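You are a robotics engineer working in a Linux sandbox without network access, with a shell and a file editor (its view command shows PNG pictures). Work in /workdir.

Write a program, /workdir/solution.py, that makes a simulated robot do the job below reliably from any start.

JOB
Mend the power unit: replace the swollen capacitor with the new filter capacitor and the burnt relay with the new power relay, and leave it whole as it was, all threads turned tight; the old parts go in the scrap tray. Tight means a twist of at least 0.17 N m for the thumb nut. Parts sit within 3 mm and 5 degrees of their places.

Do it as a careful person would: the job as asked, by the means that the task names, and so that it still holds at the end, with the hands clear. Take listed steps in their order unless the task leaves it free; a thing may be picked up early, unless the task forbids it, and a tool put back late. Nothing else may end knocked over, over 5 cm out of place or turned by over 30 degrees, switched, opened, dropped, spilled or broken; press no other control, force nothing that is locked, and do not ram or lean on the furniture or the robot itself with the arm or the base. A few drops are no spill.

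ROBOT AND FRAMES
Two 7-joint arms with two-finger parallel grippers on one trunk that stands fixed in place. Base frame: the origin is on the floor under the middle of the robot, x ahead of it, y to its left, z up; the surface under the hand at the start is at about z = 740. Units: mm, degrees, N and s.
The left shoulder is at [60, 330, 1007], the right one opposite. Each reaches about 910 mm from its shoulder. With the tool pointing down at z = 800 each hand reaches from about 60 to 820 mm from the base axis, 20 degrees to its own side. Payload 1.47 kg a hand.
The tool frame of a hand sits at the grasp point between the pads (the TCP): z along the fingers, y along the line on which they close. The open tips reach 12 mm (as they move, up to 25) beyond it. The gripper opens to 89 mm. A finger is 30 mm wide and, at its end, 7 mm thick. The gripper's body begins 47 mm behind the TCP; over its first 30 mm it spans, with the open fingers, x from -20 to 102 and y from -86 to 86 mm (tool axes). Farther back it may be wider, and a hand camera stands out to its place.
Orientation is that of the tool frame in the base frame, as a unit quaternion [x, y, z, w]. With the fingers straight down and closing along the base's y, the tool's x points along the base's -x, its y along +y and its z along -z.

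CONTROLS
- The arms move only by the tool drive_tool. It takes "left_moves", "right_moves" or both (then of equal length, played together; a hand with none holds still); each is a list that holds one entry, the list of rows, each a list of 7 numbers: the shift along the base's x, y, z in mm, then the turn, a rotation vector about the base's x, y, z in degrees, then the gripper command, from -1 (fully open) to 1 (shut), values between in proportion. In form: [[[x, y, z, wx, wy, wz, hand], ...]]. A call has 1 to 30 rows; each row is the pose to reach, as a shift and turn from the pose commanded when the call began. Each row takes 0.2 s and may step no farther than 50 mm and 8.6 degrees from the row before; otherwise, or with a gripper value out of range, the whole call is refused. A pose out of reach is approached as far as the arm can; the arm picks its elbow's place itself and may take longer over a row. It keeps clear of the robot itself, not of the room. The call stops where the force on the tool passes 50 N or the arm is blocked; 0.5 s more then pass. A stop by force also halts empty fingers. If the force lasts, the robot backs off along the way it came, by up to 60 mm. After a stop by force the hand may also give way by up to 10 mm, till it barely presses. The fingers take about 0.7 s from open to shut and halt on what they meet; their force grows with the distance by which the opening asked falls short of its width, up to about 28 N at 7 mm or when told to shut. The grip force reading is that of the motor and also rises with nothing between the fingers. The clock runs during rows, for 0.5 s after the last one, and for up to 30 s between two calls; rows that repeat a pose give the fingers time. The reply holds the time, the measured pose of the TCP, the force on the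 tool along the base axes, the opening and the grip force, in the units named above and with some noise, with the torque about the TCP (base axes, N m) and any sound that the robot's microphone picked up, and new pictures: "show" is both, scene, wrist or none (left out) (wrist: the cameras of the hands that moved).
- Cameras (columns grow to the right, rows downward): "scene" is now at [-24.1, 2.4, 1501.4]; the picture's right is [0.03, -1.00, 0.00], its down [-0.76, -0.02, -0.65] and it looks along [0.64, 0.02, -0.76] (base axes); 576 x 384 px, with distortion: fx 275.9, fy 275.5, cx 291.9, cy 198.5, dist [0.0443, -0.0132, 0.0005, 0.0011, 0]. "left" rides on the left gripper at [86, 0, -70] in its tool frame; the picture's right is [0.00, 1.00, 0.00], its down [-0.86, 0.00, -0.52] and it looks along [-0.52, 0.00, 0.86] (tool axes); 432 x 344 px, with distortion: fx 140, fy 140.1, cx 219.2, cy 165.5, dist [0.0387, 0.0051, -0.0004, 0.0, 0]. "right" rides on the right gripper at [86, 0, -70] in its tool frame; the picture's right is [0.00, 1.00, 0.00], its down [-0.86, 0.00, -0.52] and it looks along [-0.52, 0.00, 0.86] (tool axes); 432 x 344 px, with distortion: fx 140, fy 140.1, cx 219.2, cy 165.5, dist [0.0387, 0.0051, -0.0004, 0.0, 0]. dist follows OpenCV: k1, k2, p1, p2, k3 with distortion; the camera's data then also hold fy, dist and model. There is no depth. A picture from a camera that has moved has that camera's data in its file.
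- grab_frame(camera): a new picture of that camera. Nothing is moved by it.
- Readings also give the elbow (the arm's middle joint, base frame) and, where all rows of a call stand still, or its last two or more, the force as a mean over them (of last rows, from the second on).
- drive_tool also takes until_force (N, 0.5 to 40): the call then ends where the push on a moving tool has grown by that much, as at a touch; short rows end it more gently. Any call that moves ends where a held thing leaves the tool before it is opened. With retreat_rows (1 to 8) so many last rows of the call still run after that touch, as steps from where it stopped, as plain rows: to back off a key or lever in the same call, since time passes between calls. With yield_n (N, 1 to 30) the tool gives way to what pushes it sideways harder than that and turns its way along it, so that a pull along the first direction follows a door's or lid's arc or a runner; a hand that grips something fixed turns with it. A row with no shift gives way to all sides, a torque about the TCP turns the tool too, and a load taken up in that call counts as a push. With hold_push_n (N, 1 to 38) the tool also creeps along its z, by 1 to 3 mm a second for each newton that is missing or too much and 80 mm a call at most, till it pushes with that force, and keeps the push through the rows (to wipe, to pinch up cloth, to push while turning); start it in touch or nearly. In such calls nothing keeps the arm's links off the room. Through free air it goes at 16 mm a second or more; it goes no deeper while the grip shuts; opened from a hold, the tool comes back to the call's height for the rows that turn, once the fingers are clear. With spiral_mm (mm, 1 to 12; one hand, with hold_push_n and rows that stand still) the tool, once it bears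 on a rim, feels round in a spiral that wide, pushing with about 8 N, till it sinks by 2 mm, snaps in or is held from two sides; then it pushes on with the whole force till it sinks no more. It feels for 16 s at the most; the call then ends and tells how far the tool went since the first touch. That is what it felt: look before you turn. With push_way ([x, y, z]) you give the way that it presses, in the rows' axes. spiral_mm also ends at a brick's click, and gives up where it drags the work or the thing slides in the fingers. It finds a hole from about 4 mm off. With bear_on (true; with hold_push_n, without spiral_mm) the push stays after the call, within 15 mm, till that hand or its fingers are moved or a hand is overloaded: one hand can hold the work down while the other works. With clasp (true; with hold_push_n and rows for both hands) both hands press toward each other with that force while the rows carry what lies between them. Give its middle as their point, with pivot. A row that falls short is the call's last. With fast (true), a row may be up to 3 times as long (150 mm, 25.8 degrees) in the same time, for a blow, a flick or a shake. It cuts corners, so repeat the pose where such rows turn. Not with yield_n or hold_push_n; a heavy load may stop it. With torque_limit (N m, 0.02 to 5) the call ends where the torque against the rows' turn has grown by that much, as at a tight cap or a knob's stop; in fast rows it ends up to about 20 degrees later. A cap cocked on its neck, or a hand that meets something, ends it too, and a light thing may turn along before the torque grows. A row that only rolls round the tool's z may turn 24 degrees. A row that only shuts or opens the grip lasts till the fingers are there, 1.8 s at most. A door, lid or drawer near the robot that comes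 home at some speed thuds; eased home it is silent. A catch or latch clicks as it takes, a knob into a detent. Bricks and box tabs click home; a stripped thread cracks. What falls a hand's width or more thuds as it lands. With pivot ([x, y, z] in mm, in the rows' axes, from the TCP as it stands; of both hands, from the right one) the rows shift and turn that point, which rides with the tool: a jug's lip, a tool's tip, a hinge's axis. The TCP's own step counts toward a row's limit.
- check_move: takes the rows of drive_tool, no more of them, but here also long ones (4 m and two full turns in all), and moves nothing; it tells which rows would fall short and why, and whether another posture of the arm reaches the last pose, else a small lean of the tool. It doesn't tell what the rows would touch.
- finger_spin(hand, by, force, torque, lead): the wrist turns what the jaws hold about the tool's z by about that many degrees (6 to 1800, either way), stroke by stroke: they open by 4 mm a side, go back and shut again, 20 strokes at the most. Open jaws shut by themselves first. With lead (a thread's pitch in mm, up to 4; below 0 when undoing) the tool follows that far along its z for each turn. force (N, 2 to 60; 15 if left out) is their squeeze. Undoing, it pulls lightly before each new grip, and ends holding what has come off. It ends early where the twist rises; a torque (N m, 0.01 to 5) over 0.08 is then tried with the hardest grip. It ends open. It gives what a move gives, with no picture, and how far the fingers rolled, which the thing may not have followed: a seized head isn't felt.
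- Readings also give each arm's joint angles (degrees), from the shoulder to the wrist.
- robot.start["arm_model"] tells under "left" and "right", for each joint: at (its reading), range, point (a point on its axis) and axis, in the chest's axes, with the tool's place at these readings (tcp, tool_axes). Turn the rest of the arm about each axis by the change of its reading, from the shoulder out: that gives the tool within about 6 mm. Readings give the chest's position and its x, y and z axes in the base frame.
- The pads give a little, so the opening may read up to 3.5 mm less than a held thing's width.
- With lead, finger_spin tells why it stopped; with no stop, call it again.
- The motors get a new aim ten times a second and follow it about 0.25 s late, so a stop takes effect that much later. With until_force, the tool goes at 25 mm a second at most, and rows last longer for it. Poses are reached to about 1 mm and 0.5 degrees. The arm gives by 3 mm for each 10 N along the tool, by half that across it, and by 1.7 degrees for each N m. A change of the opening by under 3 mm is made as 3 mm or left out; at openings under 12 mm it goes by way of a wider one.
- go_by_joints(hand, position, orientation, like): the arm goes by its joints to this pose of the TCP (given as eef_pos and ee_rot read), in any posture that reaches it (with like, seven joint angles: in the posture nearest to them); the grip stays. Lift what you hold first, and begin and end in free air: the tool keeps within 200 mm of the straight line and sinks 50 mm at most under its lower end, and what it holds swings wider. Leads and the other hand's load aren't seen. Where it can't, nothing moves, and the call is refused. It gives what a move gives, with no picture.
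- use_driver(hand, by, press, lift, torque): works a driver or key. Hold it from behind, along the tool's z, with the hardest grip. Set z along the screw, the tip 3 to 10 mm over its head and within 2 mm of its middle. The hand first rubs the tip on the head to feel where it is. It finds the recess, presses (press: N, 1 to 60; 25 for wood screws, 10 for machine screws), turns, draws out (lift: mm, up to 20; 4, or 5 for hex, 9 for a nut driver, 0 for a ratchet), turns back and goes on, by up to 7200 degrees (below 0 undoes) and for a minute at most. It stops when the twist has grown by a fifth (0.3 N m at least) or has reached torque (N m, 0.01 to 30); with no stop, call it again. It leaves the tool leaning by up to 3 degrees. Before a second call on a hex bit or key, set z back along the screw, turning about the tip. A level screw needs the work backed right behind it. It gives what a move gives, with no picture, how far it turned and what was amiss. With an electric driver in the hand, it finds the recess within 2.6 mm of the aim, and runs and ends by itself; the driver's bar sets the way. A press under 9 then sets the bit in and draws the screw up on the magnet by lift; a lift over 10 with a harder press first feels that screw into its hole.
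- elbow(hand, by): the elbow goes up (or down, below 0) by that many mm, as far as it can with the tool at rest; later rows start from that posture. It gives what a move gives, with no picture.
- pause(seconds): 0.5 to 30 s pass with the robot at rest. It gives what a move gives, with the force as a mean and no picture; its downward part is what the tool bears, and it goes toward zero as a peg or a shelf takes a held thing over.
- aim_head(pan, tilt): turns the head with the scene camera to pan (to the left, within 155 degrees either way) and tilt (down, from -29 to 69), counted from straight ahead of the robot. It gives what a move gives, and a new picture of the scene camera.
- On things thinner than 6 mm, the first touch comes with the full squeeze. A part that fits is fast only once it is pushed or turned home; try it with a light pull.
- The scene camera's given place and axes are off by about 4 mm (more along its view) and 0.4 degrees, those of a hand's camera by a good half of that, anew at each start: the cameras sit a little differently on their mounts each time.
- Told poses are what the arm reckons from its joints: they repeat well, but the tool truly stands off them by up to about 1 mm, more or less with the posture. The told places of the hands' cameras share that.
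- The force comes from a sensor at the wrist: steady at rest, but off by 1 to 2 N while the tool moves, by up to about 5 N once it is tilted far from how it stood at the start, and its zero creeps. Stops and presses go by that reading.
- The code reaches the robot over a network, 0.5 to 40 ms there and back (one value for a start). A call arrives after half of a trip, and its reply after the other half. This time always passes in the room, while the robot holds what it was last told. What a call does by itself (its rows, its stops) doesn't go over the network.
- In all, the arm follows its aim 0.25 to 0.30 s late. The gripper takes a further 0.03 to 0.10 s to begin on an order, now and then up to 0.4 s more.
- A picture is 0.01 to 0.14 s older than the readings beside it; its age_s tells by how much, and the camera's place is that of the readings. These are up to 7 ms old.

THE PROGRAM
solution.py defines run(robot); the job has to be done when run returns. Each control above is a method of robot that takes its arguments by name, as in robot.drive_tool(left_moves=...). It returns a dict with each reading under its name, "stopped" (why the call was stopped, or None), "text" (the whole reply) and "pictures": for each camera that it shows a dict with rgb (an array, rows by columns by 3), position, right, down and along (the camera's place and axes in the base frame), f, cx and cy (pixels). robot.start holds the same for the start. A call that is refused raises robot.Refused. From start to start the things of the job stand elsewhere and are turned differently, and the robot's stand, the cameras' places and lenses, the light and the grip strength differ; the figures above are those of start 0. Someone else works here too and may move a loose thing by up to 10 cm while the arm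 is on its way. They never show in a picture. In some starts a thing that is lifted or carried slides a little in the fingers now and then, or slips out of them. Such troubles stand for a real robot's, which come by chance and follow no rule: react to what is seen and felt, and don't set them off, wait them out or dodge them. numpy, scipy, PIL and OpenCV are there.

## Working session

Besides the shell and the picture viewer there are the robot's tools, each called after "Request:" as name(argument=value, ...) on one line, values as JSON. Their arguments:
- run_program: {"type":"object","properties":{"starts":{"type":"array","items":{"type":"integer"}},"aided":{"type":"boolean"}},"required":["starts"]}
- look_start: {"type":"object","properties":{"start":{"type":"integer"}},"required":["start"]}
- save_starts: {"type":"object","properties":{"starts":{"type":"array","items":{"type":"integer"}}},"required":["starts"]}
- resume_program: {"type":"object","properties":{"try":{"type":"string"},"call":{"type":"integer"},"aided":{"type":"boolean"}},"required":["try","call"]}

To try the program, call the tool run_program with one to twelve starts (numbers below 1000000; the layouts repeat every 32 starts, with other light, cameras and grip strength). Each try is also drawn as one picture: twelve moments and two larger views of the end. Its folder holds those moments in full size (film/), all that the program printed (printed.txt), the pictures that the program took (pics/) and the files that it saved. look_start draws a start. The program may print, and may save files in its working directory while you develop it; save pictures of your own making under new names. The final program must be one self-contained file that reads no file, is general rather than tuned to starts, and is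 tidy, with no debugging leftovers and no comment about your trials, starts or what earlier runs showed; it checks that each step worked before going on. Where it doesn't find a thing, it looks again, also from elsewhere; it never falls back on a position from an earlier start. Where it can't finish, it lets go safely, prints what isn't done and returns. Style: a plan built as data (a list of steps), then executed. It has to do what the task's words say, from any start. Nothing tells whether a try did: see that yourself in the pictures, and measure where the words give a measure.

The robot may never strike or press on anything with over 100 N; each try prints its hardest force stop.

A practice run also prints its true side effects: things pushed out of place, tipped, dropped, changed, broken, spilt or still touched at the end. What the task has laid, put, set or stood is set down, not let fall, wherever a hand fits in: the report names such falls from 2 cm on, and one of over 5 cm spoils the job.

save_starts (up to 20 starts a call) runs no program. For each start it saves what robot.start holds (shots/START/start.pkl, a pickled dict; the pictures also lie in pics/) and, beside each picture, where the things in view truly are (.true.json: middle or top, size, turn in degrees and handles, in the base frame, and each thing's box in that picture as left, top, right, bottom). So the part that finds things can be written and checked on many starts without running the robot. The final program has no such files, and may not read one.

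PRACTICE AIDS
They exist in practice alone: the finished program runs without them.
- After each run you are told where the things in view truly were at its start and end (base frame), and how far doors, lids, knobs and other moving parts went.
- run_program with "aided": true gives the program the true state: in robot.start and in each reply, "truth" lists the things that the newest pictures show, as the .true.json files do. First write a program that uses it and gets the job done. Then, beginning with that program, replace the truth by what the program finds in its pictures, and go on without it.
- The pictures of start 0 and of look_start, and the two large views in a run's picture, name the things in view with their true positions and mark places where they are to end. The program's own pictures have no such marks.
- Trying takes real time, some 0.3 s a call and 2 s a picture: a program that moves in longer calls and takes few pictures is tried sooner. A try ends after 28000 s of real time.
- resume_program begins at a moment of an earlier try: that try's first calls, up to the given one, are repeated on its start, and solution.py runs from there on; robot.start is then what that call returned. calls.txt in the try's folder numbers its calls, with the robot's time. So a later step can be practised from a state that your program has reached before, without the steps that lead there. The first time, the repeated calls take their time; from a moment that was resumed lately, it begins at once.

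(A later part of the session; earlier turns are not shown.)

```bash
cd /workdir; cat dev/src/25_view.py dev/src/27_things.py
```

```text
# ---------------------------------------------------------------- pictures

NOMINAL_MOUNT = shift(86, 0, -70) @ turn(y=-31.12) @ turn(z=90)

# Hue (middle, half width), and the ranges of saturation and of brightness against the picture's highlights.
COLOURS = {
    "table": ((195, 30), (0.04, 0.24), (0.6, 9)),
    "slate": ((215, 14), (0.20, 0.60), (0.12, 0.85)),
    "blue": ((228, 12), (0.33, 9), (0.10, 9)),
    "orange": ((22, 14), (0.26, 9), (0.06, 9)),
    "red": ((0, 10), (0.45, 9), (0.22, 9)),
    "yellow": ((51, 11), (0.30, 9), (0.40, 9)),
    "brass": ((42, 12), (0.30, 9), (0.15, 9)),
    "bore": ((30, 35), (0.40, 9), (-9, 0.72)),
    "brown": ((33, 22), (0.13, 0.68), (-9, 0.8)),
    "grey": ((0, 999), (-9, 0.2), (0.2, 0.78)),
    "silver": ((0, 999), (-9, 0.28), (0.25, 9)),
    "white": ((0, 999), (-9, 0.055), (0.85, 9)),
    "black": ((0, 999), (-9, 0.7), (-9, 0.28)),
}
# How much a match proves, for colours that the surroundings have as well.
PROOF = {"silver": 0.05, "black": 0.6}


def ramp(value, width):
    return np.clip(0.5 + value / width, 0, 1)


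class View:
    """A hand camera's picture and the camera's pose (x right, y down, z along the view)."""

    def __init__(self, picture, tool, width, mount):
        rgb = np.asarray(picture["rgb"], np.float32)
        body = rgb[-34:, 170:270].mean((0, 1))
        rgb = rgb * (body.mean() / body)
        self.rgb = rgb / np.percentile(rgb[:260].max(-1), 88)
        self.lens = np.array([[picture["f"], 0, picture["cx"] - 0.5],
                              [0, picture.get("fy", picture["f"]), picture["cy"] - 0.5], [0, 0, 1]])
        self.dist = np.array(picture.get("dist", np.zeros(5)), float)
        self.tool, self.width, self.pose = tool, width, tool @ mount
        self.eye = self.pose[:3, 3]
        self.hsv = cv2.cvtColor(cv2.GaussianBlur(self.rgb, (0, 0), 0.7), cv2.COLOR_RGB2HSV)
        self.clear = np.zeros(rgb.shape[:2], np.float32)
        self.clear[2:-2, 2:-2] = 1
        self.maps = {}

    def pixels(self, points):
        """Where points of the base frame show in the picture."""
        local = (np.asarray(points, float) - self.eye) @ self.pose[:3, :3]
        x, y = np.moveaxis(np.clip(local[..., :2] / np.maximum(local[..., 2:], 1e-3), -3, 3), -1, 0)
        k1, k2, p1, p2, k3 = self.dist
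        r2 = x * x + y * y
        scale = 1 + np.minimum(r2, 4) * (k1 + np.minimum(r2, 4) * (k2 + k3 * np.minimum(r2, 4)))
        bent = np.stack([x * scale + 2 * p1 * x * y + p2 * (r2 + 2 * x * x),
                         y * scale + p1 * (r2 + 2 * y * y) + 2 * p2 * x * y], -1)
        return bent * self.lens.diagonal()[:2] + self.lens[:2, 2]

    def on_level(self, pixels, z):
        """The points at height z that show at these pixels."""
        pixels = np.asarray(pixels, float)
        straight = cv2.undistortPoints(pixels.reshape(-1, 1, 2), self.lens, self.dist).reshape(pixels.shape)
        rays = np.concatenate([straight, np.ones_like(straight[..., :1])], -1) @ self.pose[:3, :3].T
        return self.eye + rays * (z - self.eye[2]) / np.minimum(rays[..., 2:], -1e-3)

    def without(self, hulls):
        """A copy in which whatever lies in line with each of these sets of corners counts as hidden."""
        view = copy.copy(self)
        view.clear, view.maps = self.clear.copy(), {}
        for points in hulls:
            hull = cv2.convexHull(np.round(self.pixels(points)).astype(np.int32))
            cv2.fillConvexPoly(view.clear, hull, 0)
            cv2.polylines(view.clear, [hull], True, 0, 2)
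        return view

    def without_hand(self):
        tip, half = tip_reach(self.width), self.width / 2
        pad = [(0, 0), (7.5, 0), (12, 14), (0, 46), (15, 46)]
        link = [(2, 34), (20, 34), (2, 66), (86 - half, tip + 62)]
        hulls = [[(x, side * (half + out), tip - back) for out, back in outline for x in (-FINGER_HALF, FINGER_HALF)]
                 for outline in (pad, link) for side in (-1, 1)]
        hulls.append([(x, y, -57) for x in (0, 53) for y in (-60, 60)])
        return self.without([carry(self.tool, hull) for hull in hulls])

    def colour(self, name):
        """For each pixel up to 1 where it has that colour, less than 0 where it hasn't, and 0 where it is hidden."""
        if name.startswith("not "):
            return 0.4 * self.clear - self.colour(name[4:])
        if name not in self.maps:
            (hue, hues), (pale, rich), (dim, bright) = COLOURS[name]
            h, s, v = np.moveaxis(self.hsv, -1, 0)
            if name == "bore":
                v = v / np.maximum(cv2.morphologyEx(v, cv2.MORPH_CLOSE, np.ones((11, 11))), 1e-3)
            match = (ramp(hues - np.abs(wrap(h - hue)), 6) * ramp(s - pale, 0.04 + 0.15 * max(pale, 0))
                     * ramp(rich - s, 0.08) * ramp(v - dim, 0.1) * ramp(bright - v, 0.12))
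            self.maps[name] = (((0.6 + PROOF.get(name, 1)) * match - 0.6) * self.clear).astype(np.float32)
        return self.maps[name]

    def outlines(self):
        """A map of twice the size that peaks on edges, faint or strong, and tells which way they run."""
        if "outlines" not in self.maps:
            large = cv2.resize(self.rgb, None, fx=2, fy=2, interpolation=cv2.INTER_CUBIC)
            light = cv2.GaussianBlur(np.maximum(large, 0.01) ** 1.5, (0, 0), 1.0)
            dx, dy = (cv2.Sobel(light, -1, *order, scale=0.25) for order in ((1, 0), (0, 1)))
            xx, yy, xy = (dx * dx).sum(-1), (dy * dy).sum(-1), (dx * dy).sum(-1)
            around = cv2.GaussianBlur(xx + yy, (0, 0), 3.0) + 0.001 * light.mean(-1) ** (2 / 3)
            self.maps["outlines"] = np.dstack([xx - yy, 2 * xy]) / around[..., None]
        return self.maps["outlines"]

    @staticmethod
    def read(image, pixels, method=cv2.INTER_LINEAR):
        """The image's values at pixels given as a table of rows and columns."""
        return cv2.remap(image, pixels.astype(np.float32), None, method, borderMode=cv2.BORDER_CONSTANT)

    def shows(self, name, points):
        """The colour's agreement at points of the base frame, given as a table of rows and columns."""
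        return self.read(self.colour(name), self.pixels(points))


# ---------------------------------------------------------------- fitting shapes to pictures

def nudged(pose, pivot, axes, nudges):
    """The pose after each row of nudges: a shift along the axes and a turn about them at the pivot."""
    nudges, pivot, axes = np.atleast_2d(nudges), carry(pose, pivot), axes[:3, :3]
    turns = Rot.from_rotvec(nudges[:, 3:] @ axes.T, degrees=True).as_matrix()
    poses = np.tile(np.eye(4), (len(nudges), 1, 1))
    poses[:, :3, :3] = turns @ pose[:3, :3]
    poses[:, :3, 3] = pivot + nudges[:, :3] @ axes.T + turns @ (pose[:3, 3] - pivot)
    return poses


def likeness(shape, poses, views):
    """How well the shape's colours agree with the pictures at each pose, from -1 to 1."""
    poses = np.reshape(poses, (-1, 4, 4))
    turns = poses[:, :3, :3].transpose(0, 2, 1)
    points, normals = shape.spots[:, 0] @ turns + poses[:, None, :3, 3], shape.spots[:, 1] @ turns
    score, total = np.zeros(len(poses)), np.zeros(len(poses))
    for view in views:
        toward = view.eye - points
        areas = np.maximum(np.sum(normals * toward, -1), 0) / np.sum(toward * toward, -1) ** 1.5
        pixels = view.pixels(points)
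        for name in np.unique(shape.colours):
            chosen = shape.colours == name
            score += np.sum(areas[:, chosen] * view.read(view.colour(name), pixels[:, chosen]), 1)
        total += np.sum(areas * (0.4 + 0.6 * view.read(view.clear, pixels)), 1)
    return score / max(total.max(), 1e-9)


def seek(shape, pose, views, spread, axes=LEVEL, rounds=9, count=140):
    """Search round a pose for the one where the colours agree best. Gives it and its likeness."""
    random, spread = np.random.default_rng(1), np.array(spread, float)
    middle, reach = np.zeros(6), spread
    for _ in range(rounds):
        nudges = np.vstack([middle, middle + reach * random.normal(size=(count, 6))])
        far = np.sum((nudges / np.maximum(spread, 1e-9)) ** 2, 1)
        scores = likeness(shape, nudged(pose, shape.middle, axes, nudges), views) - 0.002 * far
        best = nudges[np.argsort(-scores)[:count // 12]]
        middle, reach = best[:count // 30].mean(0), 0.3 * reach + 0.8 * best.std(0)
    found = nudged(pose, shape.middle, axes, middle)[0]
    return found, likeness(shape, found, views)[0]


def edges_in_sight(shape, pose, view):
    """The shape's outlines, creases and painted borders that face the camera."""
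    eye = carry(inv(pose), view.eye)
    points, _, first, second, _ = np.moveaxis(shape.edges, 1, 0)
    facing = np.array([np.sum(normal * unit_vector(eye - points), 1) for normal in (first, second)])
    crease = (np.sum(first * second, 1) < 0.7) & (facing.min(0) > 0.2)
    return shape.edges[(((facing[0] > 0) ^ (facing[1] > 0)) | crease) & ~hidden(points, eye, shape.solids)]


def trace(shape, pose, views, spread, axes=LEVEL):
    """Search round a pose for the one whose edges the pictures show best. It must fit clearly better to lie far off.

    Colours play no part, as a glossy thing takes on those of its surroundings when seen from close by.
    """
    random, spread, sights = np.random.default_rng(1), np.array(spread, float), []
    for view in views:
        points, ways = np.moveaxis(edges_in_sight(shape, pose, view)[:, :2], 1, 0)
        x, y = (view.pixels(carry(pose, points + ways)) - view.pixels(carry(pose, points))).T
        lengths = np.hypot(x, y) + 1e-6
        sights.append((view, points, np.c_[y * y - x * x, -2 * x * y] / lengths[:, None] / lengths.sum()))
    nudges = random.normal(size=(1500, 6)) * random.uniform(0.1, 1.5, (1500, 1))
    for jitter in 0.25 * 0.65 ** np.arange(7):
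        poses = nudged(pose, shape.middle, axes, nudges * spread)
        scores = -0.03 * np.sum(np.log1p((4 * nudges) ** 2) + 0.3 * nudges ** 2, 1)
        for view, points, weights in sights:
            pixels = view.pixels(points @ poses[:, :3, :3].transpose(0, 2, 1) + poses[:, None, :3, 3])
            scores += np.einsum("nec,ec->n", view.read(view.outlines(), 2 * pixels + 0.5), weights)
        best = nudges[np.argsort(-scores)[:40]]
        one, other = best[random.integers(40, size=(2, 400))]
        nudges = np.vstack([best, np.repeat(best, 10, 0) + 0.5 * (one - other) * (jitter < 0.15)
                            + jitter * random.normal(size=(400, 6)) * random.uniform(size=(400, 1))])
    return poses[scores.argmax()]


# Blur spreads the bright side of an edge into the dark one, by up to so many pixels.
GLARE = 0.8


def edge_offsets(shape, pose, view, reach):
    """The shape's points on edges in sight, their normals in the picture, and where the picture has an edge."""
    edges = edges_in_sight(shape, pose, view)
    pixels = view.pixels(carry(pose, edges[:, 0]))
    shown = view.read(view.clear, pixels[None])[0] > 0.9 if len(edges) else []
    (points, ways, _, _, warm), pixels = np.moveaxis(edges[shown], 1, 0), pixels[shown]
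    if not len(points):
        return points, pixels, np.zeros(0), np.zeros(0)
    along = unit_vector(view.pixels(carry(pose, points + 0.5 * ways)) - pixels)
    across = along[:, ::-1] * (1, -1)
    sense = np.sign(np.sum((view.pixels(carry(pose, points + 0.5 * unit_vector(warm))) - pixels) * across, 1))
    steps = np.arange(-reach - 1, reach + 1.01, 0.5)
    scan = pixels[:, None] + steps[:, None] * across[:, None]
    profile = sum(view.read(view.rgb, scan + side * along[:, None], cv2.INTER_CUBIC) for side in (-1, 0, 1)) / 3
    profile = cv2.GaussianBlur(profile, (5, 1), 1.0, borderType=cv2.BORDER_REPLICATE)
    slope = np.linalg.norm(profile[:, 2:] - profile[:, :-2], axis=-1)
    warmth = (profile[..., 0] - profile[..., 2]) / (np.abs(profile[..., 0] + profile[..., 2]) + 0.08)
    before, here, after = slope[:, :-2], slope[:, 1:-1], slope[:, 2:]
    peaks = here * (here >= before) * (here > after)
    peaks *= ramp(sense[:, None] * (warmth[:, 4:] - warmth[:, :-4]) + 0.015, 0.06)
    rows, best = np.arange(len(points)), np.argmax(peaks * np.exp(-(steps[2:-2] / reach) ** 2), 1)
    bend = np.minimum(before + after - 2 * here, -1e-6)[rows, best]
    offsets = steps[2:-2][best] + np.clip(0.25 * (before - after)[rows, best] / bend, -0.25, 0.25)
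    one, other = np.maximum([profile[rows, best].sum(1), profile[rows, best + 4].sum(1)], 0.01)
    offsets -= GLARE * (one - other) / (one + other)
    return points, across, offsets, peaks[rows, best] ** 2 / (peaks[rows, best] ** 2 + 0.04 ** 2)


def snap(shape, pose, views, spread, axes=LEVEL, reaches=(3, 3, 2, 2, 1.5, 1.5, 1.5)):
    """Move a nearly right pose till the shape's edges lie on the pictures'. Gives it and the share that do."""
    nudge, share = np.zeros(6), 0.0
    prior = 1 / np.maximum(spread, 1e-3) ** 2
    for reach in reaches:
        poses = nudged(pose, shape.middle, axes, nudge + np.vstack([np.zeros(6), 0.01 * np.eye(6)]))
        rows = []
        for view in views:
            points, across, offsets, trust = edge_offsets(shape, poses[0], view, reach)
            pixels = view.pixels([carry(each, points) for each in poses])
            rows.append(np.c_[np.sum((pixels[1:] - pixels[0]) * across, -1).T / 0.01, offsets, trust])
        rows = np.vstack(rows)
        slopes, offsets, trust, step = rows[:, :6], rows[:, 6], rows[:, 7], np.zeros(6)
        for scale in (0.6 * reach, 0.35 * reach, 0.3 * reach):
            weights = trust / (1 + ((offsets - slopes @ step) / scale) ** 2) ** 2
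            step = np.linalg.solve(slopes.T * weights @ slopes + np.diag(prior),
                                   slopes.T @ (weights * offsets) - prior * nudge)
        nudge += step
        share = np.sum(trust * (np.abs(offsets - slopes @ step) < 0.75)) / max(len(trust), 20)
    return nudged(pose, shape.middle, axes, nudge)[0], share


def find_mount(picture, width):
    """How a hand's camera truly sits, from where its own fingers show in a picture."""
    view, pads = View(picture, np.eye(4), width, NOMINAL_MOUNT), pad_shape(width)
    rough, _ = seek(pads, np.eye(4), [view], (2, 2, 1, 0, 0, 0), NOMINAL_MOUNT)
    fine, share = snap(pads, rough, [view], (3, 3, 4, 0, 0, 0), NOMINAL_MOUNT, (4, 3, 3, 2, 2, 1.5, 1.5))
    return inv(fine) @ NOMINAL_MOUNT, share


def grid(x, y, z, step):
    """A table of level points that covers these ranges."""
    return np.stack(np.broadcast_arrays(np.arange(*x, step)[:, None], np.arange(*y, step), z), -1)


def find_table(views):
    """The ranges of x and y that the table's top covers, or None."""
    points = grid((150, 1100), (-700, 900), TABLE, 5)
    top = np.max([view.shows("table", points) for view in views], 0) > 0.3
    _, labels, sizes, _ = cv2.connectedComponentsWithStats(cv2.morphologyEx(
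        top.astype(np.uint8), cv2.MORPH_OPEN, np.ones((5, 5))))
    if len(sizes) < 2 or sizes[1:, cv2.CC_STAT_AREA].max() < 3000:
        return None
    x, y, _ = points[labels == 1 + sizes[1:, cv2.CC_STAT_AREA].argmax()].T
< truncated lines 272-295 >
...------------------------------------- the things of the job

def pad_shape(width):
    """The outlines of the finger pads in the tool frame; they tell how the camera sits on its mount."""
    pads = NOTHING
    for side in (-1, 1):
        outline = (line((15, 1.5 * side, -1), (15, 5 * side, -1), (1, 0, 0), step=0.6)
                   + line((15, 7.85 * side, -3), (15, 7.85 * side, -11), (1, 0, 0), step=1.6)
                   + line((15, 8.8 * side, -18), (15, 8.8 * side, -32), (1, 0, 0), step=2)
                   + line((11, 0.45 * side, 0), (-10, 0.45 * side, 0), (0, -side, 0), step=2)
                   + line((-14.9, 0, -4), (-14.9, 0, -34), (0, -side, 0), step=2)
                   + face(rectangle((-15, 15), (-40, 0)), 0, "black", side).placed(turn(x=90))
                   + face(rectangle((0, 40), sorted((0, 8 * side))), 15, "black").placed(turn(y=90)))
        pads += outline.placed(shift(0, side * width / 2, tip_reach(width)))
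    return pads


# The unit's frame lies on the table under its middle, with y toward the transformer.
STUD = shift(0, -48, 0)
BASE_TOP, SOCKET_TOP, STUD_TOP = 27.0, 36.8, 90.0
SOCKETS = (patch(square(13.8), SOCKET_TOP, "cream", 1.5).placed(STUD @ shift(x=-31))
           + patch(rectangle((-11.9, 11.9), (-14.8, 14.8)), SOCKET_TOP, "cream", 1.5).placed(STUD @ shift(x=31)))
LABEL = (-58, -40), (11, 81)
FITTINGS = [box(STUD @ shift(x=x), (-14, 14), (-15, 15), (BASE_TOP, SOCKET_TOP)) for x in (-31, 31)]
FITTINGS.append(box(LEVEL, *LABEL, (BASE_TOP, BASE_TOP + 1.5)))
PEGS = sum((patch(square(2.8), 31, "black", 1.5).placed(STUD @ shift(x, y)) for x in (-52, 52) for y in (-22.3, 22.3)),
           NOTHING)
UNIT = (prism(rectangle((-66.7, 66.7), (-94.7, 94.7)), (3, BASE_TOP), "slate", step=4).edges_only()
        + face(rectangle((-37, 66), (-16, 10)), BASE_TOP, "slate", step=8)
        + face(rectangle((-66, -38), (-16, 7)), BASE_TOP, "slate", step=8)
        + face(rectangle((40, 66), (10, 94)), BASE_TOP, "slate", step=8)
        + face(rectangle((-66, 66), (-94, -79)), BASE_TOP, "slate", step=8)
        + face(rectangle((-66, 66), (84, 94)), BASE_TOP, "slate", step=8)
        + patch(rectangle(*LABEL), BASE_TOP, "yellow", 4)
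        + patch(rectangle((-10, 10), (22, 76)), 81, None, 5)
        + face(rectangle((-30, -17), (31, 65)), 74, "brass", step=5) + (SOCKETS + PEGS).edges_only()
        + solid((-67, 67), (-95, 95), (3, BASE_TOP)) + solid((-15, 15), (17, 80), (BASE_TOP, 81))
        + solid((-33, 33), (28, 68), (BASE_TOP + 8, 74)) + solid((-3, 3), (-3, 3), (BASE_TOP, STUD_TOP)).placed(STUD))

# A part's frame lies under the middle of its body, with z from the pins to the head and the key mark toward -y.
CAPACITOR = sum((line((3 * side, -14.6, 4), (3 * side, -14.6, 33), (0.17 * side, -1, 0), warm=(-side, 0, 0))
                 for side in (-1, 1)),
                prism(circle(14.75), (0.6, 35.3), "blue", None, "blue") + patch(circle(12.4, 24), 35.3, "silver"))
CAPACITOR.colours = np.where((CAPACITOR.spots[:, 0, 1] < -14.4) & (CAPACITOR.spots[:, 0, 2] > 3), "silver",
                             CAPACITOR.colours)
RELAY = sum((line((12.8, -12, 3.6), (12.8, 12, 3.6), (1, 0, 0), warm=UP).placed(turn(z=angle))
             for angle in (0, 90, 180, 270)),
            prism(square(12.55), (3.6, 29.3), "orange", "orange", rims=(1,))
            + prism(square(12.55), (0, 3.6), "black", None, "black", rims=(0,)))
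OLD_CAPACITOR = prism(circle(14.75), (0.6, 35.3), "brown", "brown", "brown")
OLD_RELAY = prism(square(12.55), (0, 29.3), "brown", "brown", "black")
BORE = face(circle(2.4, 10), 0, "bore", 6.0, 1.2) + patch(circle(2.9, 20), 0, None)
NUT = sum((solid((-10.6, 10.6), (-4.4, 4.4), (4, 13)).placed(turn(z=angle)) for angle in (0, 45, 90, 135)),
          prism(circle(11, 28), (4, 13), "brass", "brass", "brass", step=2)
          + prism(circle(6.5, 12), (0, 4), "brass", None, None, 3, (0,))
          + BORE.placed(shift(z=13)) + BORE.placed(turn(x=180)))
VENTS = [side * x for side in (-1, 1) for x in (20, 27, 34, 41, 48)]
GUARD = sum((patch(rectangle((x - 1.5, x + 1.5), (-17.5, 17.5)), 56, None, 6) for x in VENTS),
            prism(rectangle((-58, 58), (-28, 28)), (0, 56), "grey", "grey", step=4, rims=(1,)))
TRAY_FLOOR = 4.0
TRAY = sum((solid((-65, 65), sorted((46 * side, 50 * side)), (0, 22))
            + solid(sorted((61 * side, 65 * side)), (-50, 50), (0, 22)) for side in (-1, 1)),
           prism(rectangle((-63, 63), (-48, 48)), (0, 22), "red", "red", step=7, rims=(1,))
           + solid((-65, 65), (-50, 50), (0, TRAY_FLOOR)))
POSTER_LEAN = turn(y=-60)
POSTER = ((patch(rectangle((0, 297), (-210, 210)), 0, None, 12)
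           + face(rectangle((0, 60), (-210, 210)), 0, "not table", step=14)
           + solid((0, 297), (-210, 210), (-40, 0))).placed(POSTER_LEAN)
          + face(rectangle((-36, 0), (-250, 250)), 0, "table", step=14)
          + face(rectangle((0, 45), (210, 270)), 0, "table", step=10)
          + face(rectangle((0, 45), (-270, -210)), 0, "table", step=10))
PINS = 8.0
OFFER_HOLD = 10.5
LEAN = 25.0


class Thing:
    """A thing on the table: how it looks, the room that it takes, and where it was last seen."""

    def __init__(self, name, shape, colour, size, bounds=None, yaws=range(0, 360, 15)):
        self.name, self.shape, self.colour, self.size = name, shape, colour, size
        self.bounds, self.rests, self.yaws, self.axis = bounds or shape.solids, [LEVEL], yaws, 0
        self.seen, self.recalled, self.holder, self.fitted, self.fell = None, None, None, False, False

    @property
    def pose(self):
        return self.seen

    @property
    def middle(self):
        return carry(self.pose, self.bounds[0].pose[:3, 3])

    def boxes(self, frame=LEVEL):
        return [] if self.pose is None else [Box(frame @ self.pose @ pose, half) for pose, half in self.bounds]

    def look_alikes(self, pose):
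        """This pose, and others that may be taken for it."""
        return [pose]


class Piece(Thing):
    """A thing that belongs on the unit, at its home. It is either fitted there, held, or lies loose.

    It is picked up for one of three purposes: to use it, to move it elsewhere, or to tip it onto a better face.
    """

    def __init__(self, name, shape, colour, extent, unit, home, fitted, depth, pins=0.0, is_round=False):
        x, y, z = extent
        super().__init__(name, shape, colour, y, [box(LEVEL, (-x / 2, x / 2), (-y / 2, y / 2), (0, z))])
        self.unit, self.home, self.fitted, self.is_new = unit, STUD @ home, fitted, not fitted
        self.width, self.length, self.depth, self.pins, self.is_round = y, z, depth, pins, is_round
        self.grip, self.purpose, self.up, self.close_views, self.axis = None, None, UP, [], 2 * (x == y)
        self.rests = [shift(z=pins), shift(z=z) @ turn(y=180), shift(z=y / 2) @ turn(x=-90)]
        if x != y:
            self.rests.append(shift(z=x / 2) @ turn(y=90))

    @property
    def pose(self):
        if self.holder:
            return self.holder.pose @ self.grip
        return self.place if self.fitted else self.seen

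    @property
    def place(self):
        return None if self.unit.pose is None else self.unit.pose @ self.home

    @property
    def top(self):
        return self.face_toward(self.pose[2, :3])

    def look_alikes(self, pose):
        middle = self.bounds[0].pose
        flipped = pose @ middle @ turn(y=180) @ inv(middle)
        return [pose, raised(flipped, -self.pins * round(pose[2, 2]))]

    def face_toward(self, direction):
        """The normal, in its own frame, of the part of its surface that faces most in this direction."""
        if abs(unit_vector(direction)[2]) > 0.7:
            return np.sign(direction[2]) * UP
        angle = heading(direction)
        return turn(z=angle if self.is_round else 90 * round(angle / 90))[:3, 0]

    def span(self, way):
        """How far it extends along a direction of its own frame."""
        if self.is_round:
            return self.width * np.hypot(*way[:2]) + self.length * abs(way[2])
        return 2 * np.abs(way) @ self.bounds[0].half

    def tips_left(self, top):
        """How often it has to be tipped before it can be used, if this face is up."""
        if self.pins:
            return int(self.is_new and abs(top[2]) > 0.5)
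        return 0 if top[2] > 0.5 else 1 if abs(top[2]) < 0.5 and (self.is_round or abs(top[0]) > 0.5) else 2

    def tipped(self, tool):
        """What points up when a hand that takes it at this slanting pose has tipped it, all but onto its next face."""
        toward = -tool[:3, 2] @ self.pose[:3, :3]
        return unit_vector(self.face_toward(toward - toward @ self.top * self.top) + 0.14 * self.top)

    def head_grasp(self, depth=None):
        """The tool pose, in its own frame, at which the fingertips reach this far down from its head.

        The hand that takes a plug-in part leans toward the robot, as it can't reach the sockets otherwise.
        """
        head = shift(z=self.length - (self.depth if depth is None else depth))
        if self.pins:
            head = head @ shift(x=-6) @ turn(y=-LEAN) @ shift(x=FINGER_HALF) @ turn(z=180)
        return head @ FINGERS_DOWN @ shift(z=-tip_reach(self.width))

    def resting(self, x, y, level, yaw):
        """The pose in which it would rest at this spot once set down, turned by yaw about the vertical."""
        pose = turn(z=yaw) @ aligning(self.pose[:3, :3] @ self.up, UP) @ self.pose
        high = self.span(self.up) / 2 + self.pins * (self.up[2] > 0.5)
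        return shift(*(x, y, level + high) - carry(pose, self.bounds[0].pose[:3, 3])) @ pose

    def _grasp_frames(self):
        """Frames at its middle, with z out of its top and y along a line on which the fingers can close."""
        top, axes = self.top, np.eye(4)
        lies = abs(top[2]) < 0.5
        ahead = -UP if lies else np.array([-1.0, 0, 0])
        axes[:3, :3] = np.array([ahead, np.cross(top, ahead), top]).T
        turned = [axes @ turn(z=yaw) for yaw in range(0, 360, 30 if self.is_round and not lies else 90)]
        return [self.pose @ self.bounds[0].pose @ each for each in turned if abs(self.span(each[:3, 1]) - self.width) < 1]

    def _tipping_grasps(self):
        """Slanting grasps after which the hand can set it on a better face without meeting the table first."""
        balls, rise = hand_balls(self.width + 16), max(self.span(self.top) / 2 - 22, 0)
        radii = balls[:, 3] + 7 * (balls[:, 3] > 10)
        for frame, pitch, aside, deep in itertools.product(self._grasp_frames(), (35, 45, 55, 62), (0, 6, 11), (1, 4)):
            for side in (-1, 1):
                tool = (frame @ shift(z=rise) @ turn(y=side * pitch) @ turn(x=180)
                        @ shift(x=-side * aside, z=deep - tip_reach(self.width)))
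                up, points = self.tipped(tool), carry(inv(self.pose @ self.bounds[0].pose) @ tool, balls[:, :3])
                fall = max((radii - points @ up).max() - self.span(up) / 2, 0)
                if fall < 5 and self.tips_left(up) < self.tips_left(self.top):
                    yield 0.3 * pitch + aside - 4 * deep + 3 * fall, tool

    def grasps(self, purpose):
        """Tool poses that take it from above, each with how awkward it is.

        A new part is taken by its pin end for use, with the pins toward the camera, so that its head stands out.
        """
        top, frames = self.top, self._grasp_frames()
        if purpose == "tip":
            yield from self._tipping_grasps()
        if purpose == "tip" or purpose == "use" and self.tips_left(top):
            return
        alongs, pitches = (0, 7, -7), (0, 15, -15, 30, -30, 45, -45)
        rolls = (0, 12, -12, 24, -24, 36, -36) if abs(top[2]) < 0.5 and self.is_round else (0, 8, -8, 16, -16)
        if purpose == "use" and self.is_new:
            frames, alongs, pitches = frames[:1], (self.length / 2 - OFFER_HOLD + FINGER_HALF,), (0, 12, 22)
        elif purpose == "use" and not self.pins:
            alongs = pitches = rolls = (0,)
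        high = self.span(top)
        depth = min(26, high - (3 if self.pins else 1.5)) - high / 2
        for frame, along, pitch, roll in itertools.product(frames, alongs, pitches, rolls):
            dip = FINGER_HALF * np.sin(np.radians(abs(pitch))) + np.sin(np.radians(abs(roll))) * self.width / 4
            tool = (frame @ shift(x=along, z=max(-2 - depth, 0)) @ turn(x=roll) @ turn(y=pitch) @ turn(x=180)
                    @ shift(z=max(depth - dip, 1) - tip_reach(self.width)))
            backward = purpose == "use" and not (self.pins or self.is_round) and frame is not frames[0]
            yield 2 * abs(along) + abs(pitch) + abs(roll) * (1 if self.is_round else 3) + 20 * backward, tool


def read_stripe(view, pose):
    """The turn about a capacitor's axis that brings its frame's -y to the pale stripe, or None."""
    angles = np.arange(-180.0, 180.0, 2.0)
    outward = np.c_[np.sin(np.radians(angles)), -np.cos(np.radians(angles)), 0 * angles]
    points = carry(pose, 15 * outward[:, None] + np.arange(13.0, 33.0)[:, None] * UP)
    facing = np.sum(outward @ pose[:3, :3].T * unit_vector(view.eye - points[:, 0]), 1)
    pixels = view.pixels(points)
    red, _, blue = np.moveaxis(view.read(view.rgb, pixels), -1, 0)
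    pale = np.percentile(np.clip(red / np.maximum(blue, 0.05), 0, 1), 30, axis=1)
    shown = (view.read(view.clear, pixels).mean(1) > 0.7) & (facing > 0.25)

    def round_about(values, steps):
        return np.array([np.roll(values, step) for step in steps])

    flanks = np.maximum(round_about(pale, (9, 10, 11)).mean(0), round_about(pale, (-9, -10, -11)).mean(0))
    contrast = (round_about(pale, range(-5, 6)).mean(0) - flanks) * round_about(shown, range(-11, 12)).all(0)
    return angles[contrast.argmax()] if contrast.max() > 0.2 else None


def read_label(view, pose):
    """The turn about a relay's axis that brings its frame's -y to the bar beside the print on its head, or None."""
    if unit_vector(view.eye - pose[:3, 3]) @ pose[:3, 2] < 0.5:
        return None
    x, y, _ = np.moveaxis(grid((-12, 12.1), (-12.5, 12.6), 0, 0.5), -1, 0)
    bar = (np.abs(y + 10.6) < 0.8) & (np.abs(x) < 10)
    lines = (np.abs(np.abs(x + 1.1) - 3.7) < 1.7) & (np.abs(y - 0.5) < 8.5)
    label, matches = (1.5 * bar + lines).astype(np.float32), []
    for angle in (0, 90, 180, 270):
        pixels = view.pixels(carry(pose @ turn(z=angle), grid((-15, 15.1), (-15, 15.1), 29.6, 0.5)))
        red, green, blue = np.moveaxis(view.read(view.rgb, pixels, cv2.INTER_CUBIC), -1, 0)
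        paint = np.clip(2.5 * (red - blue), 0, np.maximum(red, 0))
        closed = cv2.morphologyEx(np.pad(paint, 8), cv2.MORPH_CLOSE, np.ones((9, 9)))[8:-8, 8:-8]
        ink = (closed - paint) / (closed + 0.1)
        matches.append(cv2.matchTemplate(np.sqrt(ink), label, cv2.TM_CCOEFF_NORMED).max())
    second, first = np.sort(matches)[-2:]
    return 90.0 * np.argmax(matches) if first > max(second + 0.12, 0.5) else None
```

```bash
cd /workdir; tail -25 dev/src/25_view.py; cat dev/src/30_arm.py
```

```text
        return None
    x, y, _ = points[labels == 1 + sizes[1:, cv2.CC_STAT_AREA].argmax()].T
    return tuple(np.percentile(x, [0.3, 99.7])), tuple(np.percentile(y, [0.3, 99.7]))


def search(thing, rest, count, views, x, y, level):
    """Look for a thing that rests in this way within these ranges. Gives the poses where its colours agree best."""
    shape, step, found = thing.shape, thing.size / 5, []
    anchor = carry(rest, shape.spots[shape.colours == thing.colour, 0].mean(0))
    cells = grid(x, y, level + anchor[2], step)
    if cells.size:
        cells = cells[np.max([view.shows(thing.colour, cells) for view in views], 0) > 0.05]
    if not cells.size:
        return found
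    turned = np.array([turn(z=yaw) @ shift(*-anchor) @ rest for yaw in thing.yaws])
    tried = np.concatenate([shift(*cell) @ turned for cell in cells[::1 + len(cells) // 300]])
    scores = likeness(shape, tried, views)
    while len(found) < count and scores.max() > 0:
        pose = tried[scores.argmax()]
        found.append(seek(shape, pose, views, (0.6 * step, 0.6 * step, 0, 0, 0, 9), rounds=6, count=90)[0])
        alike = tried[:, :3, thing.axis] @ pose[:3, thing.axis] > 0.7
        scores[alike & (np.linalg.norm((tried - pose)[:, :3, 3], axis=1) < thing.size)] = -1
    return found


# ---------------------------------------------------------------- moving an arm

# Low things that aren't looked for, such as the spares holder, count as a layer on the table.
LOW_CLUTTER, CLUTTER = 10.0, 18.0
SWAYS = (8, 3, 0)


class Arm:
    """One arm: its latest readings, and moves that keep it clear of the room."""

    LINK_MARGIN = 18.0

    def __init__(self, rig, side):
        self.rig, self.side = rig, side
        self.chain = Chain(rig.reply, side)
        self.aim = self.pose
        self.command = -1.0
        self.held = None
        self.mounts, self.barred = [], []

    def _reading(self, name):
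        return self.rig.reply[f"{self.side}_{name}"]

    @property
    def pose(self):
        pose = shift(*self._reading("eef_pos"))
        pose[:3, :3] = Rot.from_quat(self._reading("ee_rot")).as_matrix()
        return pose

    @property
    def joints(self):
        return np.array(self._reading("joint angles"))

    @property
    def width(self):
        return self._reading("width")

    @property
    def force(self):
        return np.array(self.rig.reply.get(f"{self.side}_mean force", self._reading("force")))

    @property
    def torque(self):
        return np.array(self._reading("ft_torque"))

    @property
    def other(self):
        return self.rig.left if self.side == "right" else self.rig.right

    @property
    def parked(self):
        return apart(self.aim, self.rig.home(self)) < 1

    def view_of(self, picture):
        """The view of a picture just taken. Pictures with the open, empty hand also tell how the camera sits."""
        if self.width > OPEN - 3 and len(self.mounts) < 6:
            self.mounts.append(find_mount(picture, self.width))
        mounts, shares = map(np.array, zip(*self.mounts))
        return View(picture, self.pose, self.width, np.average(mounts, 0, (shares + 0.01) ** 8)).without_hand()

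    def look(self):
        self.rest(1)
        return self.view_of(self.rig.robot.grab_frame(camera=self.side)["pictures"][self.side])

    def move(self, *goals, step=30.0, hold=0, **options):
        """Go straight from pose to pose. Tells why the move was stopped, or None."""
        poses = [pose for a, b in zip((self.aim,) + goals, goals) for pose in poses_between(a, b, step, 7.5)]
        while poses:
            now, poses = poses[:24], poses[24:]
            rows = [[*(pose - self.aim)[:3, 3], *rotvec(pose @ inv(self.aim)), self.command] for pose in now]
            rows += rows[-1:] * (0 if poses else hold)
            stopped = self.rig.call("drive_tool", **{self.side + "_moves": [np.array(rows).tolist()]}, **options)
            if stopped and "row's line" in stopped:
                way = (now[-1] - self.aim)[:3, 3]
                share = np.clip((self.pose - self.aim)[:3, 3] @ way / max(way @ way, 1e-9), 0, 1)
                self.aim = shift(*way * share) @ self.aim
            elif stopped or any("out of reach" in key for key in self.rig.reply):
                self.aim = self.pose
                stopped = stopped or "out of reach"
            else:
                self.aim = at_height(now[-1], self.pose[2, 3]) if "hold_push_n" in options else now[-1]
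            if stopped:
                return stopped
        return None

    def go(self, goal, step=30.0, hold=0):
        """A straight move through free air."""
        self._check(self.move(goal, step=step, hold=hold))

    def _check(self, stopped):
        self.rig.check_holds()
        if stopped:
            raise Slipped(f"the {self.side} hand was stopped: {stopped}")

    def feel(self, goal, force=4.0, step=5.0):
        """Go toward a pose till something is touched. Tells how many mm of the way were left."""
        stopped = self.move(goal, step=step, until_force=force)
        self._check(stopped and "force on the tool changed" not in stopped and stopped)
        return float(np.linalg.norm((goal - self.pose)[:3, 3])) if stopped else 0.0

    def rest(self, rows=3):
        """Stand still for a moment, which gives the force as a mean."""
        self.move(self.aim, hold=rows - 1)

    def steady_force(self):
        self.rest()
        return self.force

    def open(self, width=OPEN):
        self.command = float(np.clip(1 - 2 * width / OPEN, -1, 1))
        for rows in (1, 3):
            if abs(self.width - width) > 2.5:
                self.rest(rows)
        if self.held:
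            self.held.seen, self.held.holder, self.held = self.held.pose, None, None

    def shut(self):
        self.command = 1.0
        self.move(self.aim)
        self.rest(2)
        return self.width

    def hold(self, piece, pose=None, purpose="use"):
        """Note that the piece, at this pose, is now in this hand, where the fingers have centred it."""
        piece.up = piece.tipped(self.pose) if purpose == "tip" else piece.top if pose is None else UP
        middle = piece.bounds[0].pose
        grip = inv(self.pose) @ (piece.pose if pose is None else pose) @ middle
        grip = aligning(grip[:3, :3] @ piece.face_toward(grip[1, :3]), (0, 1, 0)) @ grip
        grip[1, 3] = 0
        piece.grip, piece.holder, piece.purpose, self.held = grip @ inv(middle), self, purpose, piece
        piece.fitted, piece.fell, piece.close_views = False, False, []

    def grips(self, piece):
        return -4.5 < self.width - piece.width < 4

    def spin(self, **options):
        stopped = self.rig.call("finger_spin", hand=self.side, **options)
        self.aim = self.pose
        self.command = 1.0 if self._reading("gripper_force") > 8 else 1 - 2 * self.width / OPEN
        return stopped or ""

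    def balls(self, width=None):
        """Balls in the tool frame that cover the hand with what it holds, or else the empty hand at this opening."""
        balls = hand_balls(self.width if width is None else width)
        if width is not None or not self.held:
            return balls
        pose, half = self.held.bounds[0]
        filling = itertools.product(*(np.linspace(6 - reach, reach - 6, int(reach / 9) + 1) for reach in half))
        points = np.vstack([carry(pose, list(filling)), [(0, y, 6 - self.held.pins) for y in (-5, 5)]])
        return np.vstack([balls, np.c_[carry(self.held.grip, points), np.full(len(points), 7)]])

    def hand_gap(self, poses, boxes, width=None):
        """How far the hand stays from the boxes at these tool poses."""
        balls = self.balls(width)
        return (distance_to(boxes, np.array([carry(pose, balls[:, :3]) for pose in poses])) - balls[:, 3]).min()

    def above(self, pose):
        """The lowest pose straight above this one in which the hand and its load are clear of the things."""
        boxes, poses = self.rig.obstacles(floor=LOW_CLUTTER), [raised(pose, up) for up in range(0, 120, 4)]
        return next((each for each in poses if self.hand_gap([each], boxes) > 8), poses[-1])

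    def _padded_balls(self, postures, width=None):
        """The middles and radii of balls that cover the arm, with a margin, and the hand with its load."""
        middles, radii = self.chain.balls(postures, self.balls(width))
        return middles, radii + self.LINK_MARGIN * (np.arange(len(radii)) < LINKS)

    def _gaps(self, paths, boxes, width=None, shun_other=True):
        """How far the links and the hand stay from the boxes and the other arm, for each posture of these paths."""
        middles, radii = self._padded_balls(paths.reshape(-1, 7), width)
        gaps = np.minimum(distance_to(boxes, middles), self.other.distance(middles) if shun_other else 1e4) - radii
        return np.minimum.reduceat(gaps, [0, LINKS], 1).reshape(*paths.shape[:2], 2)

    def distance(self, points):
        """How far these points are from this arm as it stands, less a margin."""
        middles, radii = self.chain.balls(self.joints, self.balls())
        between = cdist(points.reshape(-1, 3), middles[0, radii > 5.8]) - radii[radii > 5.8]
        return between.min(-1).reshape(points.shape[:-1]) - 8

    def _merits(self, firsts, poses, width=None):
        """How well each posture for the first pose suits straight moves through the others."""
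        way = [pose for a, b in zip(poses, poses[1:]) for pose in poses_between(a, b, 25, 10)]
        paths = self.chain.follow(firsts, [poses[0]] + way)
        middles, radii = self._padded_balls(paths.reshape(-1, 7))
        gap = distance_to(self.rig.obstacles(floor=0), middles[:, :LINKS]) - radii[:LINKS]
        gap = np.minimum(gap.reshape(len(paths), -1).min(1),
                         self._gaps(paths, self.rig.room(), width, self.other.parked).min((1, 2)))
        play, bend = self.chain.play(paths).min(1), paths[..., 3].min(1)
        merit = (np.minimum(gap, 30) + np.minimum(play, 25) + 0.6 * np.minimum(np.abs(paths[..., 5]).min(1), 25)
                 + np.minimum(bend, 55) - 0.25 * np.abs(firsts[:, 2])
                 - 0.08 * np.abs(firsts[:, 4]) - 0.02 * np.abs(firsts - self.joints).sum(1))
        return np.where((gap > 0) & (play > 7) & (bend > 35), merit, -np.inf)

    def postures_for(self, poses, width=None):
        """Postures for the first pose from which the others can be reached in straight moves, best first."""
        firsts = self.chain.postures(poses[0], self.joints)
        merits = self._merits(firsts, poses, width) if len(firsts) else np.zeros(0)
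        order = np.argsort(-merits)[:np.isfinite(merits).sum()]
        return firsts[order], merits[order]

    def reaches(self, *poses, width=None):
        is_barred = any(np.abs((poses[0] - pose) * (20, 20, 20, 1)).max() < 5 for pose in self.barred)
        return not is_barred and len(self.postures_for(poses, width)[0]) > 0

    def fits(self, poses, margin, width=None, floor=0.0):
        """Whether the hand has room at these poses, and the arm can go straight from one to the next."""
        boxes = self.rig.room() + self.rig.obstacles(floor=floor)
        return self.hand_gap(poses, boxes, width) > margin and self.reaches(*poses, width=width)

    def leads_through(self, *poses):
        """Whether straight moves lead through these poses from the posture that the arm has now."""
        return bool(np.isfinite(self._merits(self.joints[None], [self.aim, *poses])[0]))

    def _free(self, paths, boxes):
        """Which paths of postures keep away from the boxes and the other arm, as far as their ends allow."""
        gaps, along = self._gaps(paths, boxes), np.linspace(0, 1, paths.shape[1])[:, None]
        needed = np.minimum(gaps[:, :1] - 2 + 15 * along, gaps[:, -1:] - 2 + 15 * (1 - along))
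        needed = np.minimum(needed, (-8, 5) if self.held else (8, 12))
        return (gaps >= needed).all((1, 2)) & (gaps[:, -1] > -8).all(1)

    def _route(self, goal, boxes):
        """Postures that lead to the goal posture without coming near anything, or None."""
        start, halfway = self.joints, (self.joints + goal) / 2

        def paths(vias, count):
            return np.concatenate([np.linspace(start, vias, count), np.linspace(vias, goal, count)]).swapaxes(0, 1)

        for spread in (0, 8, 16, 28, 40):
            vias = halfway + spread * self.rig.random.normal(size=(60 if spread else 1, 7))
            vias = vias[self._free(paths(vias, 10), boxes) & (self.chain.play(vias) > 3)]
            for via in sorted(vias, key=lambda each: np.linalg.norm(each - halfway)):
                if self._free(paths(via[None], 60), boxes)[0]:
                    return [via, goal] if spread else [goal]
        return None

    def _kept_low(self, postures, boxes, sway):
        """Bend the way through these postures so that the load stays low and far from the table's edges.

        That is where a fall does least harm. The way sways aside by so many steps at most.
        Gives the postures of the bent way, and its poses.
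        """
        stations = np.clip(np.arange(-4, len(postures) + 4), 0, len(postures) - 1)
        postures = postures[stations]
        poses, (balls, radii) = self.chain.forward(postures)[0], self._padded_balls(postures)
        middles = (poses @ self.held.grip @ self.held.bounds[0].pose)[:, :3, 3]
        course = np.linspace(middles[0], middles[-1], stations[-1] + 1)[stations]
        wrists = poses[:, :3, 3] - 290 * poses[:, :3, 2] - self.chain.points[0]
        stretch = max(*np.linalg.norm(wrists[[0, -1]], axis=1), 690)
        across = unit_vector(np.cross(UP, course[-1] - course[0] + (0, 1e-3, 0)))
        offsets = np.array([14 * out * across + 10 * up * UP for out in range(-sway, sway + 1) for up in range(-7, 11)])
        steps = cdist(offsets, offsets)
        steps, home = np.where(steps < 18, np.hypot(steps, 12), np.inf), np.abs(offsets).sum(1).argmin()
        total, came = np.where(np.arange(len(offsets)) == home, 0, np.inf), []
        for station in range(1, len(stations)):
            spots = course[station] + offsets
            risk = np.maximum(spots[:, 2] - TABLE, 1) * (1 + (140 / np.maximum(self.rig.inland(spots), 20)) ** 2)
            options = total + steps * risk[:, None]
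            came.append(options.argmin(1))
            total, shifts = options.min(1), spots - middles[station]
            live = np.isfinite(total) & (spots[:, 2] > TABLE)
            outer = balls[station, 5:] + shifts[live, None]
            gaps = (np.minimum(distance_to(boxes, outer), self.other.distance(outer)) - radii[5:]).min(1)
            excess = np.linalg.norm(wrists[station] + shifts[live], axis=1) - stretch
            total[live] += 300 * (np.maximum(12 - gaps, 0) ** 2 + np.maximum(excess, 0) ** 2)
            total[~live] = np.inf
        nodes = [home]
        for before in reversed(came):
            nodes.insert(0, before[nodes[0]])
        bends = offsets[nodes]
        bends[1:-1] = (bends[:-2] + 2 * bends[1:-1] + bends[2:]) / 4
        poses[:, :3, 3] += course + bends - middles
        return self.chain.follow(postures, [poses] * 4)[:, -1], list(poses)

    def _low_route(self, goal, boxes, sway):
        """Postures that lead to the goal posture while the load stays low, or None."""
        postures, _ = self._kept_low(np.linspace(self.joints, goal, 25), boxes, sway)
        for stride in (4, 2):
            route = postures[::stride]
            path = np.vstack([np.linspace(a, b, 4) for a, b in zip(route, route[1:])])
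            if self.chain.play(route[1:]).min() > 3 and self._free(path[None], boxes)[0]:
                return list(route[1:])
        return None

    def _direct_way(self, poses, winding, boxes, least):
        """Poses that lead to the first of these by plain moves and end in a posture of at least this merit, or None.

        On top of the shortest turn, the hand rolls by the winding on its way.
        """
        way = [self.aim] + poses_between(self.aim, poses[0], 15, 6, 60 if winding else 1)
        way = [pose @ turn(z=roll) for pose, roll in zip(way, np.linspace(0, winding, len(way)))]
        path = self.chain.follow(self.joints, way)
        if self.chain.play(path).min() < 6 or not self._merits(path[:, -1], poses) > least:
            return None
        if not self.held or len(way) == 2:
            return poses[:1] if self._free(path, boxes)[0] else None
        for sway in SWAYS:
            way = self._kept_low(path[0, ::2 if winding else 1], boxes, sway)[1][1:-1] + poses[:1]
            bent = self.chain.follow(self.joints, [self.aim] + way)
            if self.chain.play(bent).min() > 6 and self._free(bent, boxes) and self._merits(bent[:, -1], poses) > least:
                return way
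        return None

    def travel(self, pose, then=(), onward=()):
        """Go to a pose in free air, in a posture that suits the straight moves then to come and, if it can, onward."""
        poses = [pose, *then, *onward] if onward and self.reaches(pose, *then, *onward) else [pose, *then]
        boxes = self.rig.room() + self.rig.obstacles(floor=LOW_CLUTTER if self.held else CLUTTER)
        for _ in range(3):
            goals, merits = self.postures_for(poses)
            least = max(merits, default=-1e3) - (60 if self.held else 14)
            ways = (self._direct_way(poses, winding, boxes, least) for winding in (0, 360, -360)[:3 if self.held else 1])
            way = next(filter(None, ways), None)
            if way:
                return self._check(self.move(*way, step=40))
            routes = itertools.chain((self._low_route(goal, boxes, sway) for goal in goals[:12:3] for sway in SWAYS
                                      if self.held),
                                     (self._route(goal, boxes) for goal in goals[:8]))
            route = next(filter(None, routes), None)
            if route and self._follow(route, pose):
                return None
        self.barred.append(pose)
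        raise Slipped(f"the {self.side} arm has no free way to {np.round(pose[:3, 3])}")

    def _follow(self, route, end):
        """Go through the postures of a route in short legs. Tells whether the robot took them all."""
        for target in route:
            start = self.joints
            legs = int(np.ceil(np.max(np.abs(target - start) / [25, 20, 30, 25, 60, 40, 120]) + 1e-6))
            for leg in range(1, legs + 1):
                posture = start + (target - start) * leg / legs
                pose = end if leg == legs and target is route[-1] else self.chain.forward(posture)[0][0]
                try:
                    stopped = self.rig.call("go_by_joints", hand=self.side, position=pose[:3, 3].tolist(),
                                            orientation=Rot.from_matrix(pose[:3, :3]).as_quat().tolist(),
                                            like=posture.tolist())
                except self.rig.robot.Refused:
                    return False
                self.aim = self.pose if stopped else pose
                self._check(stopped)
        return True
```

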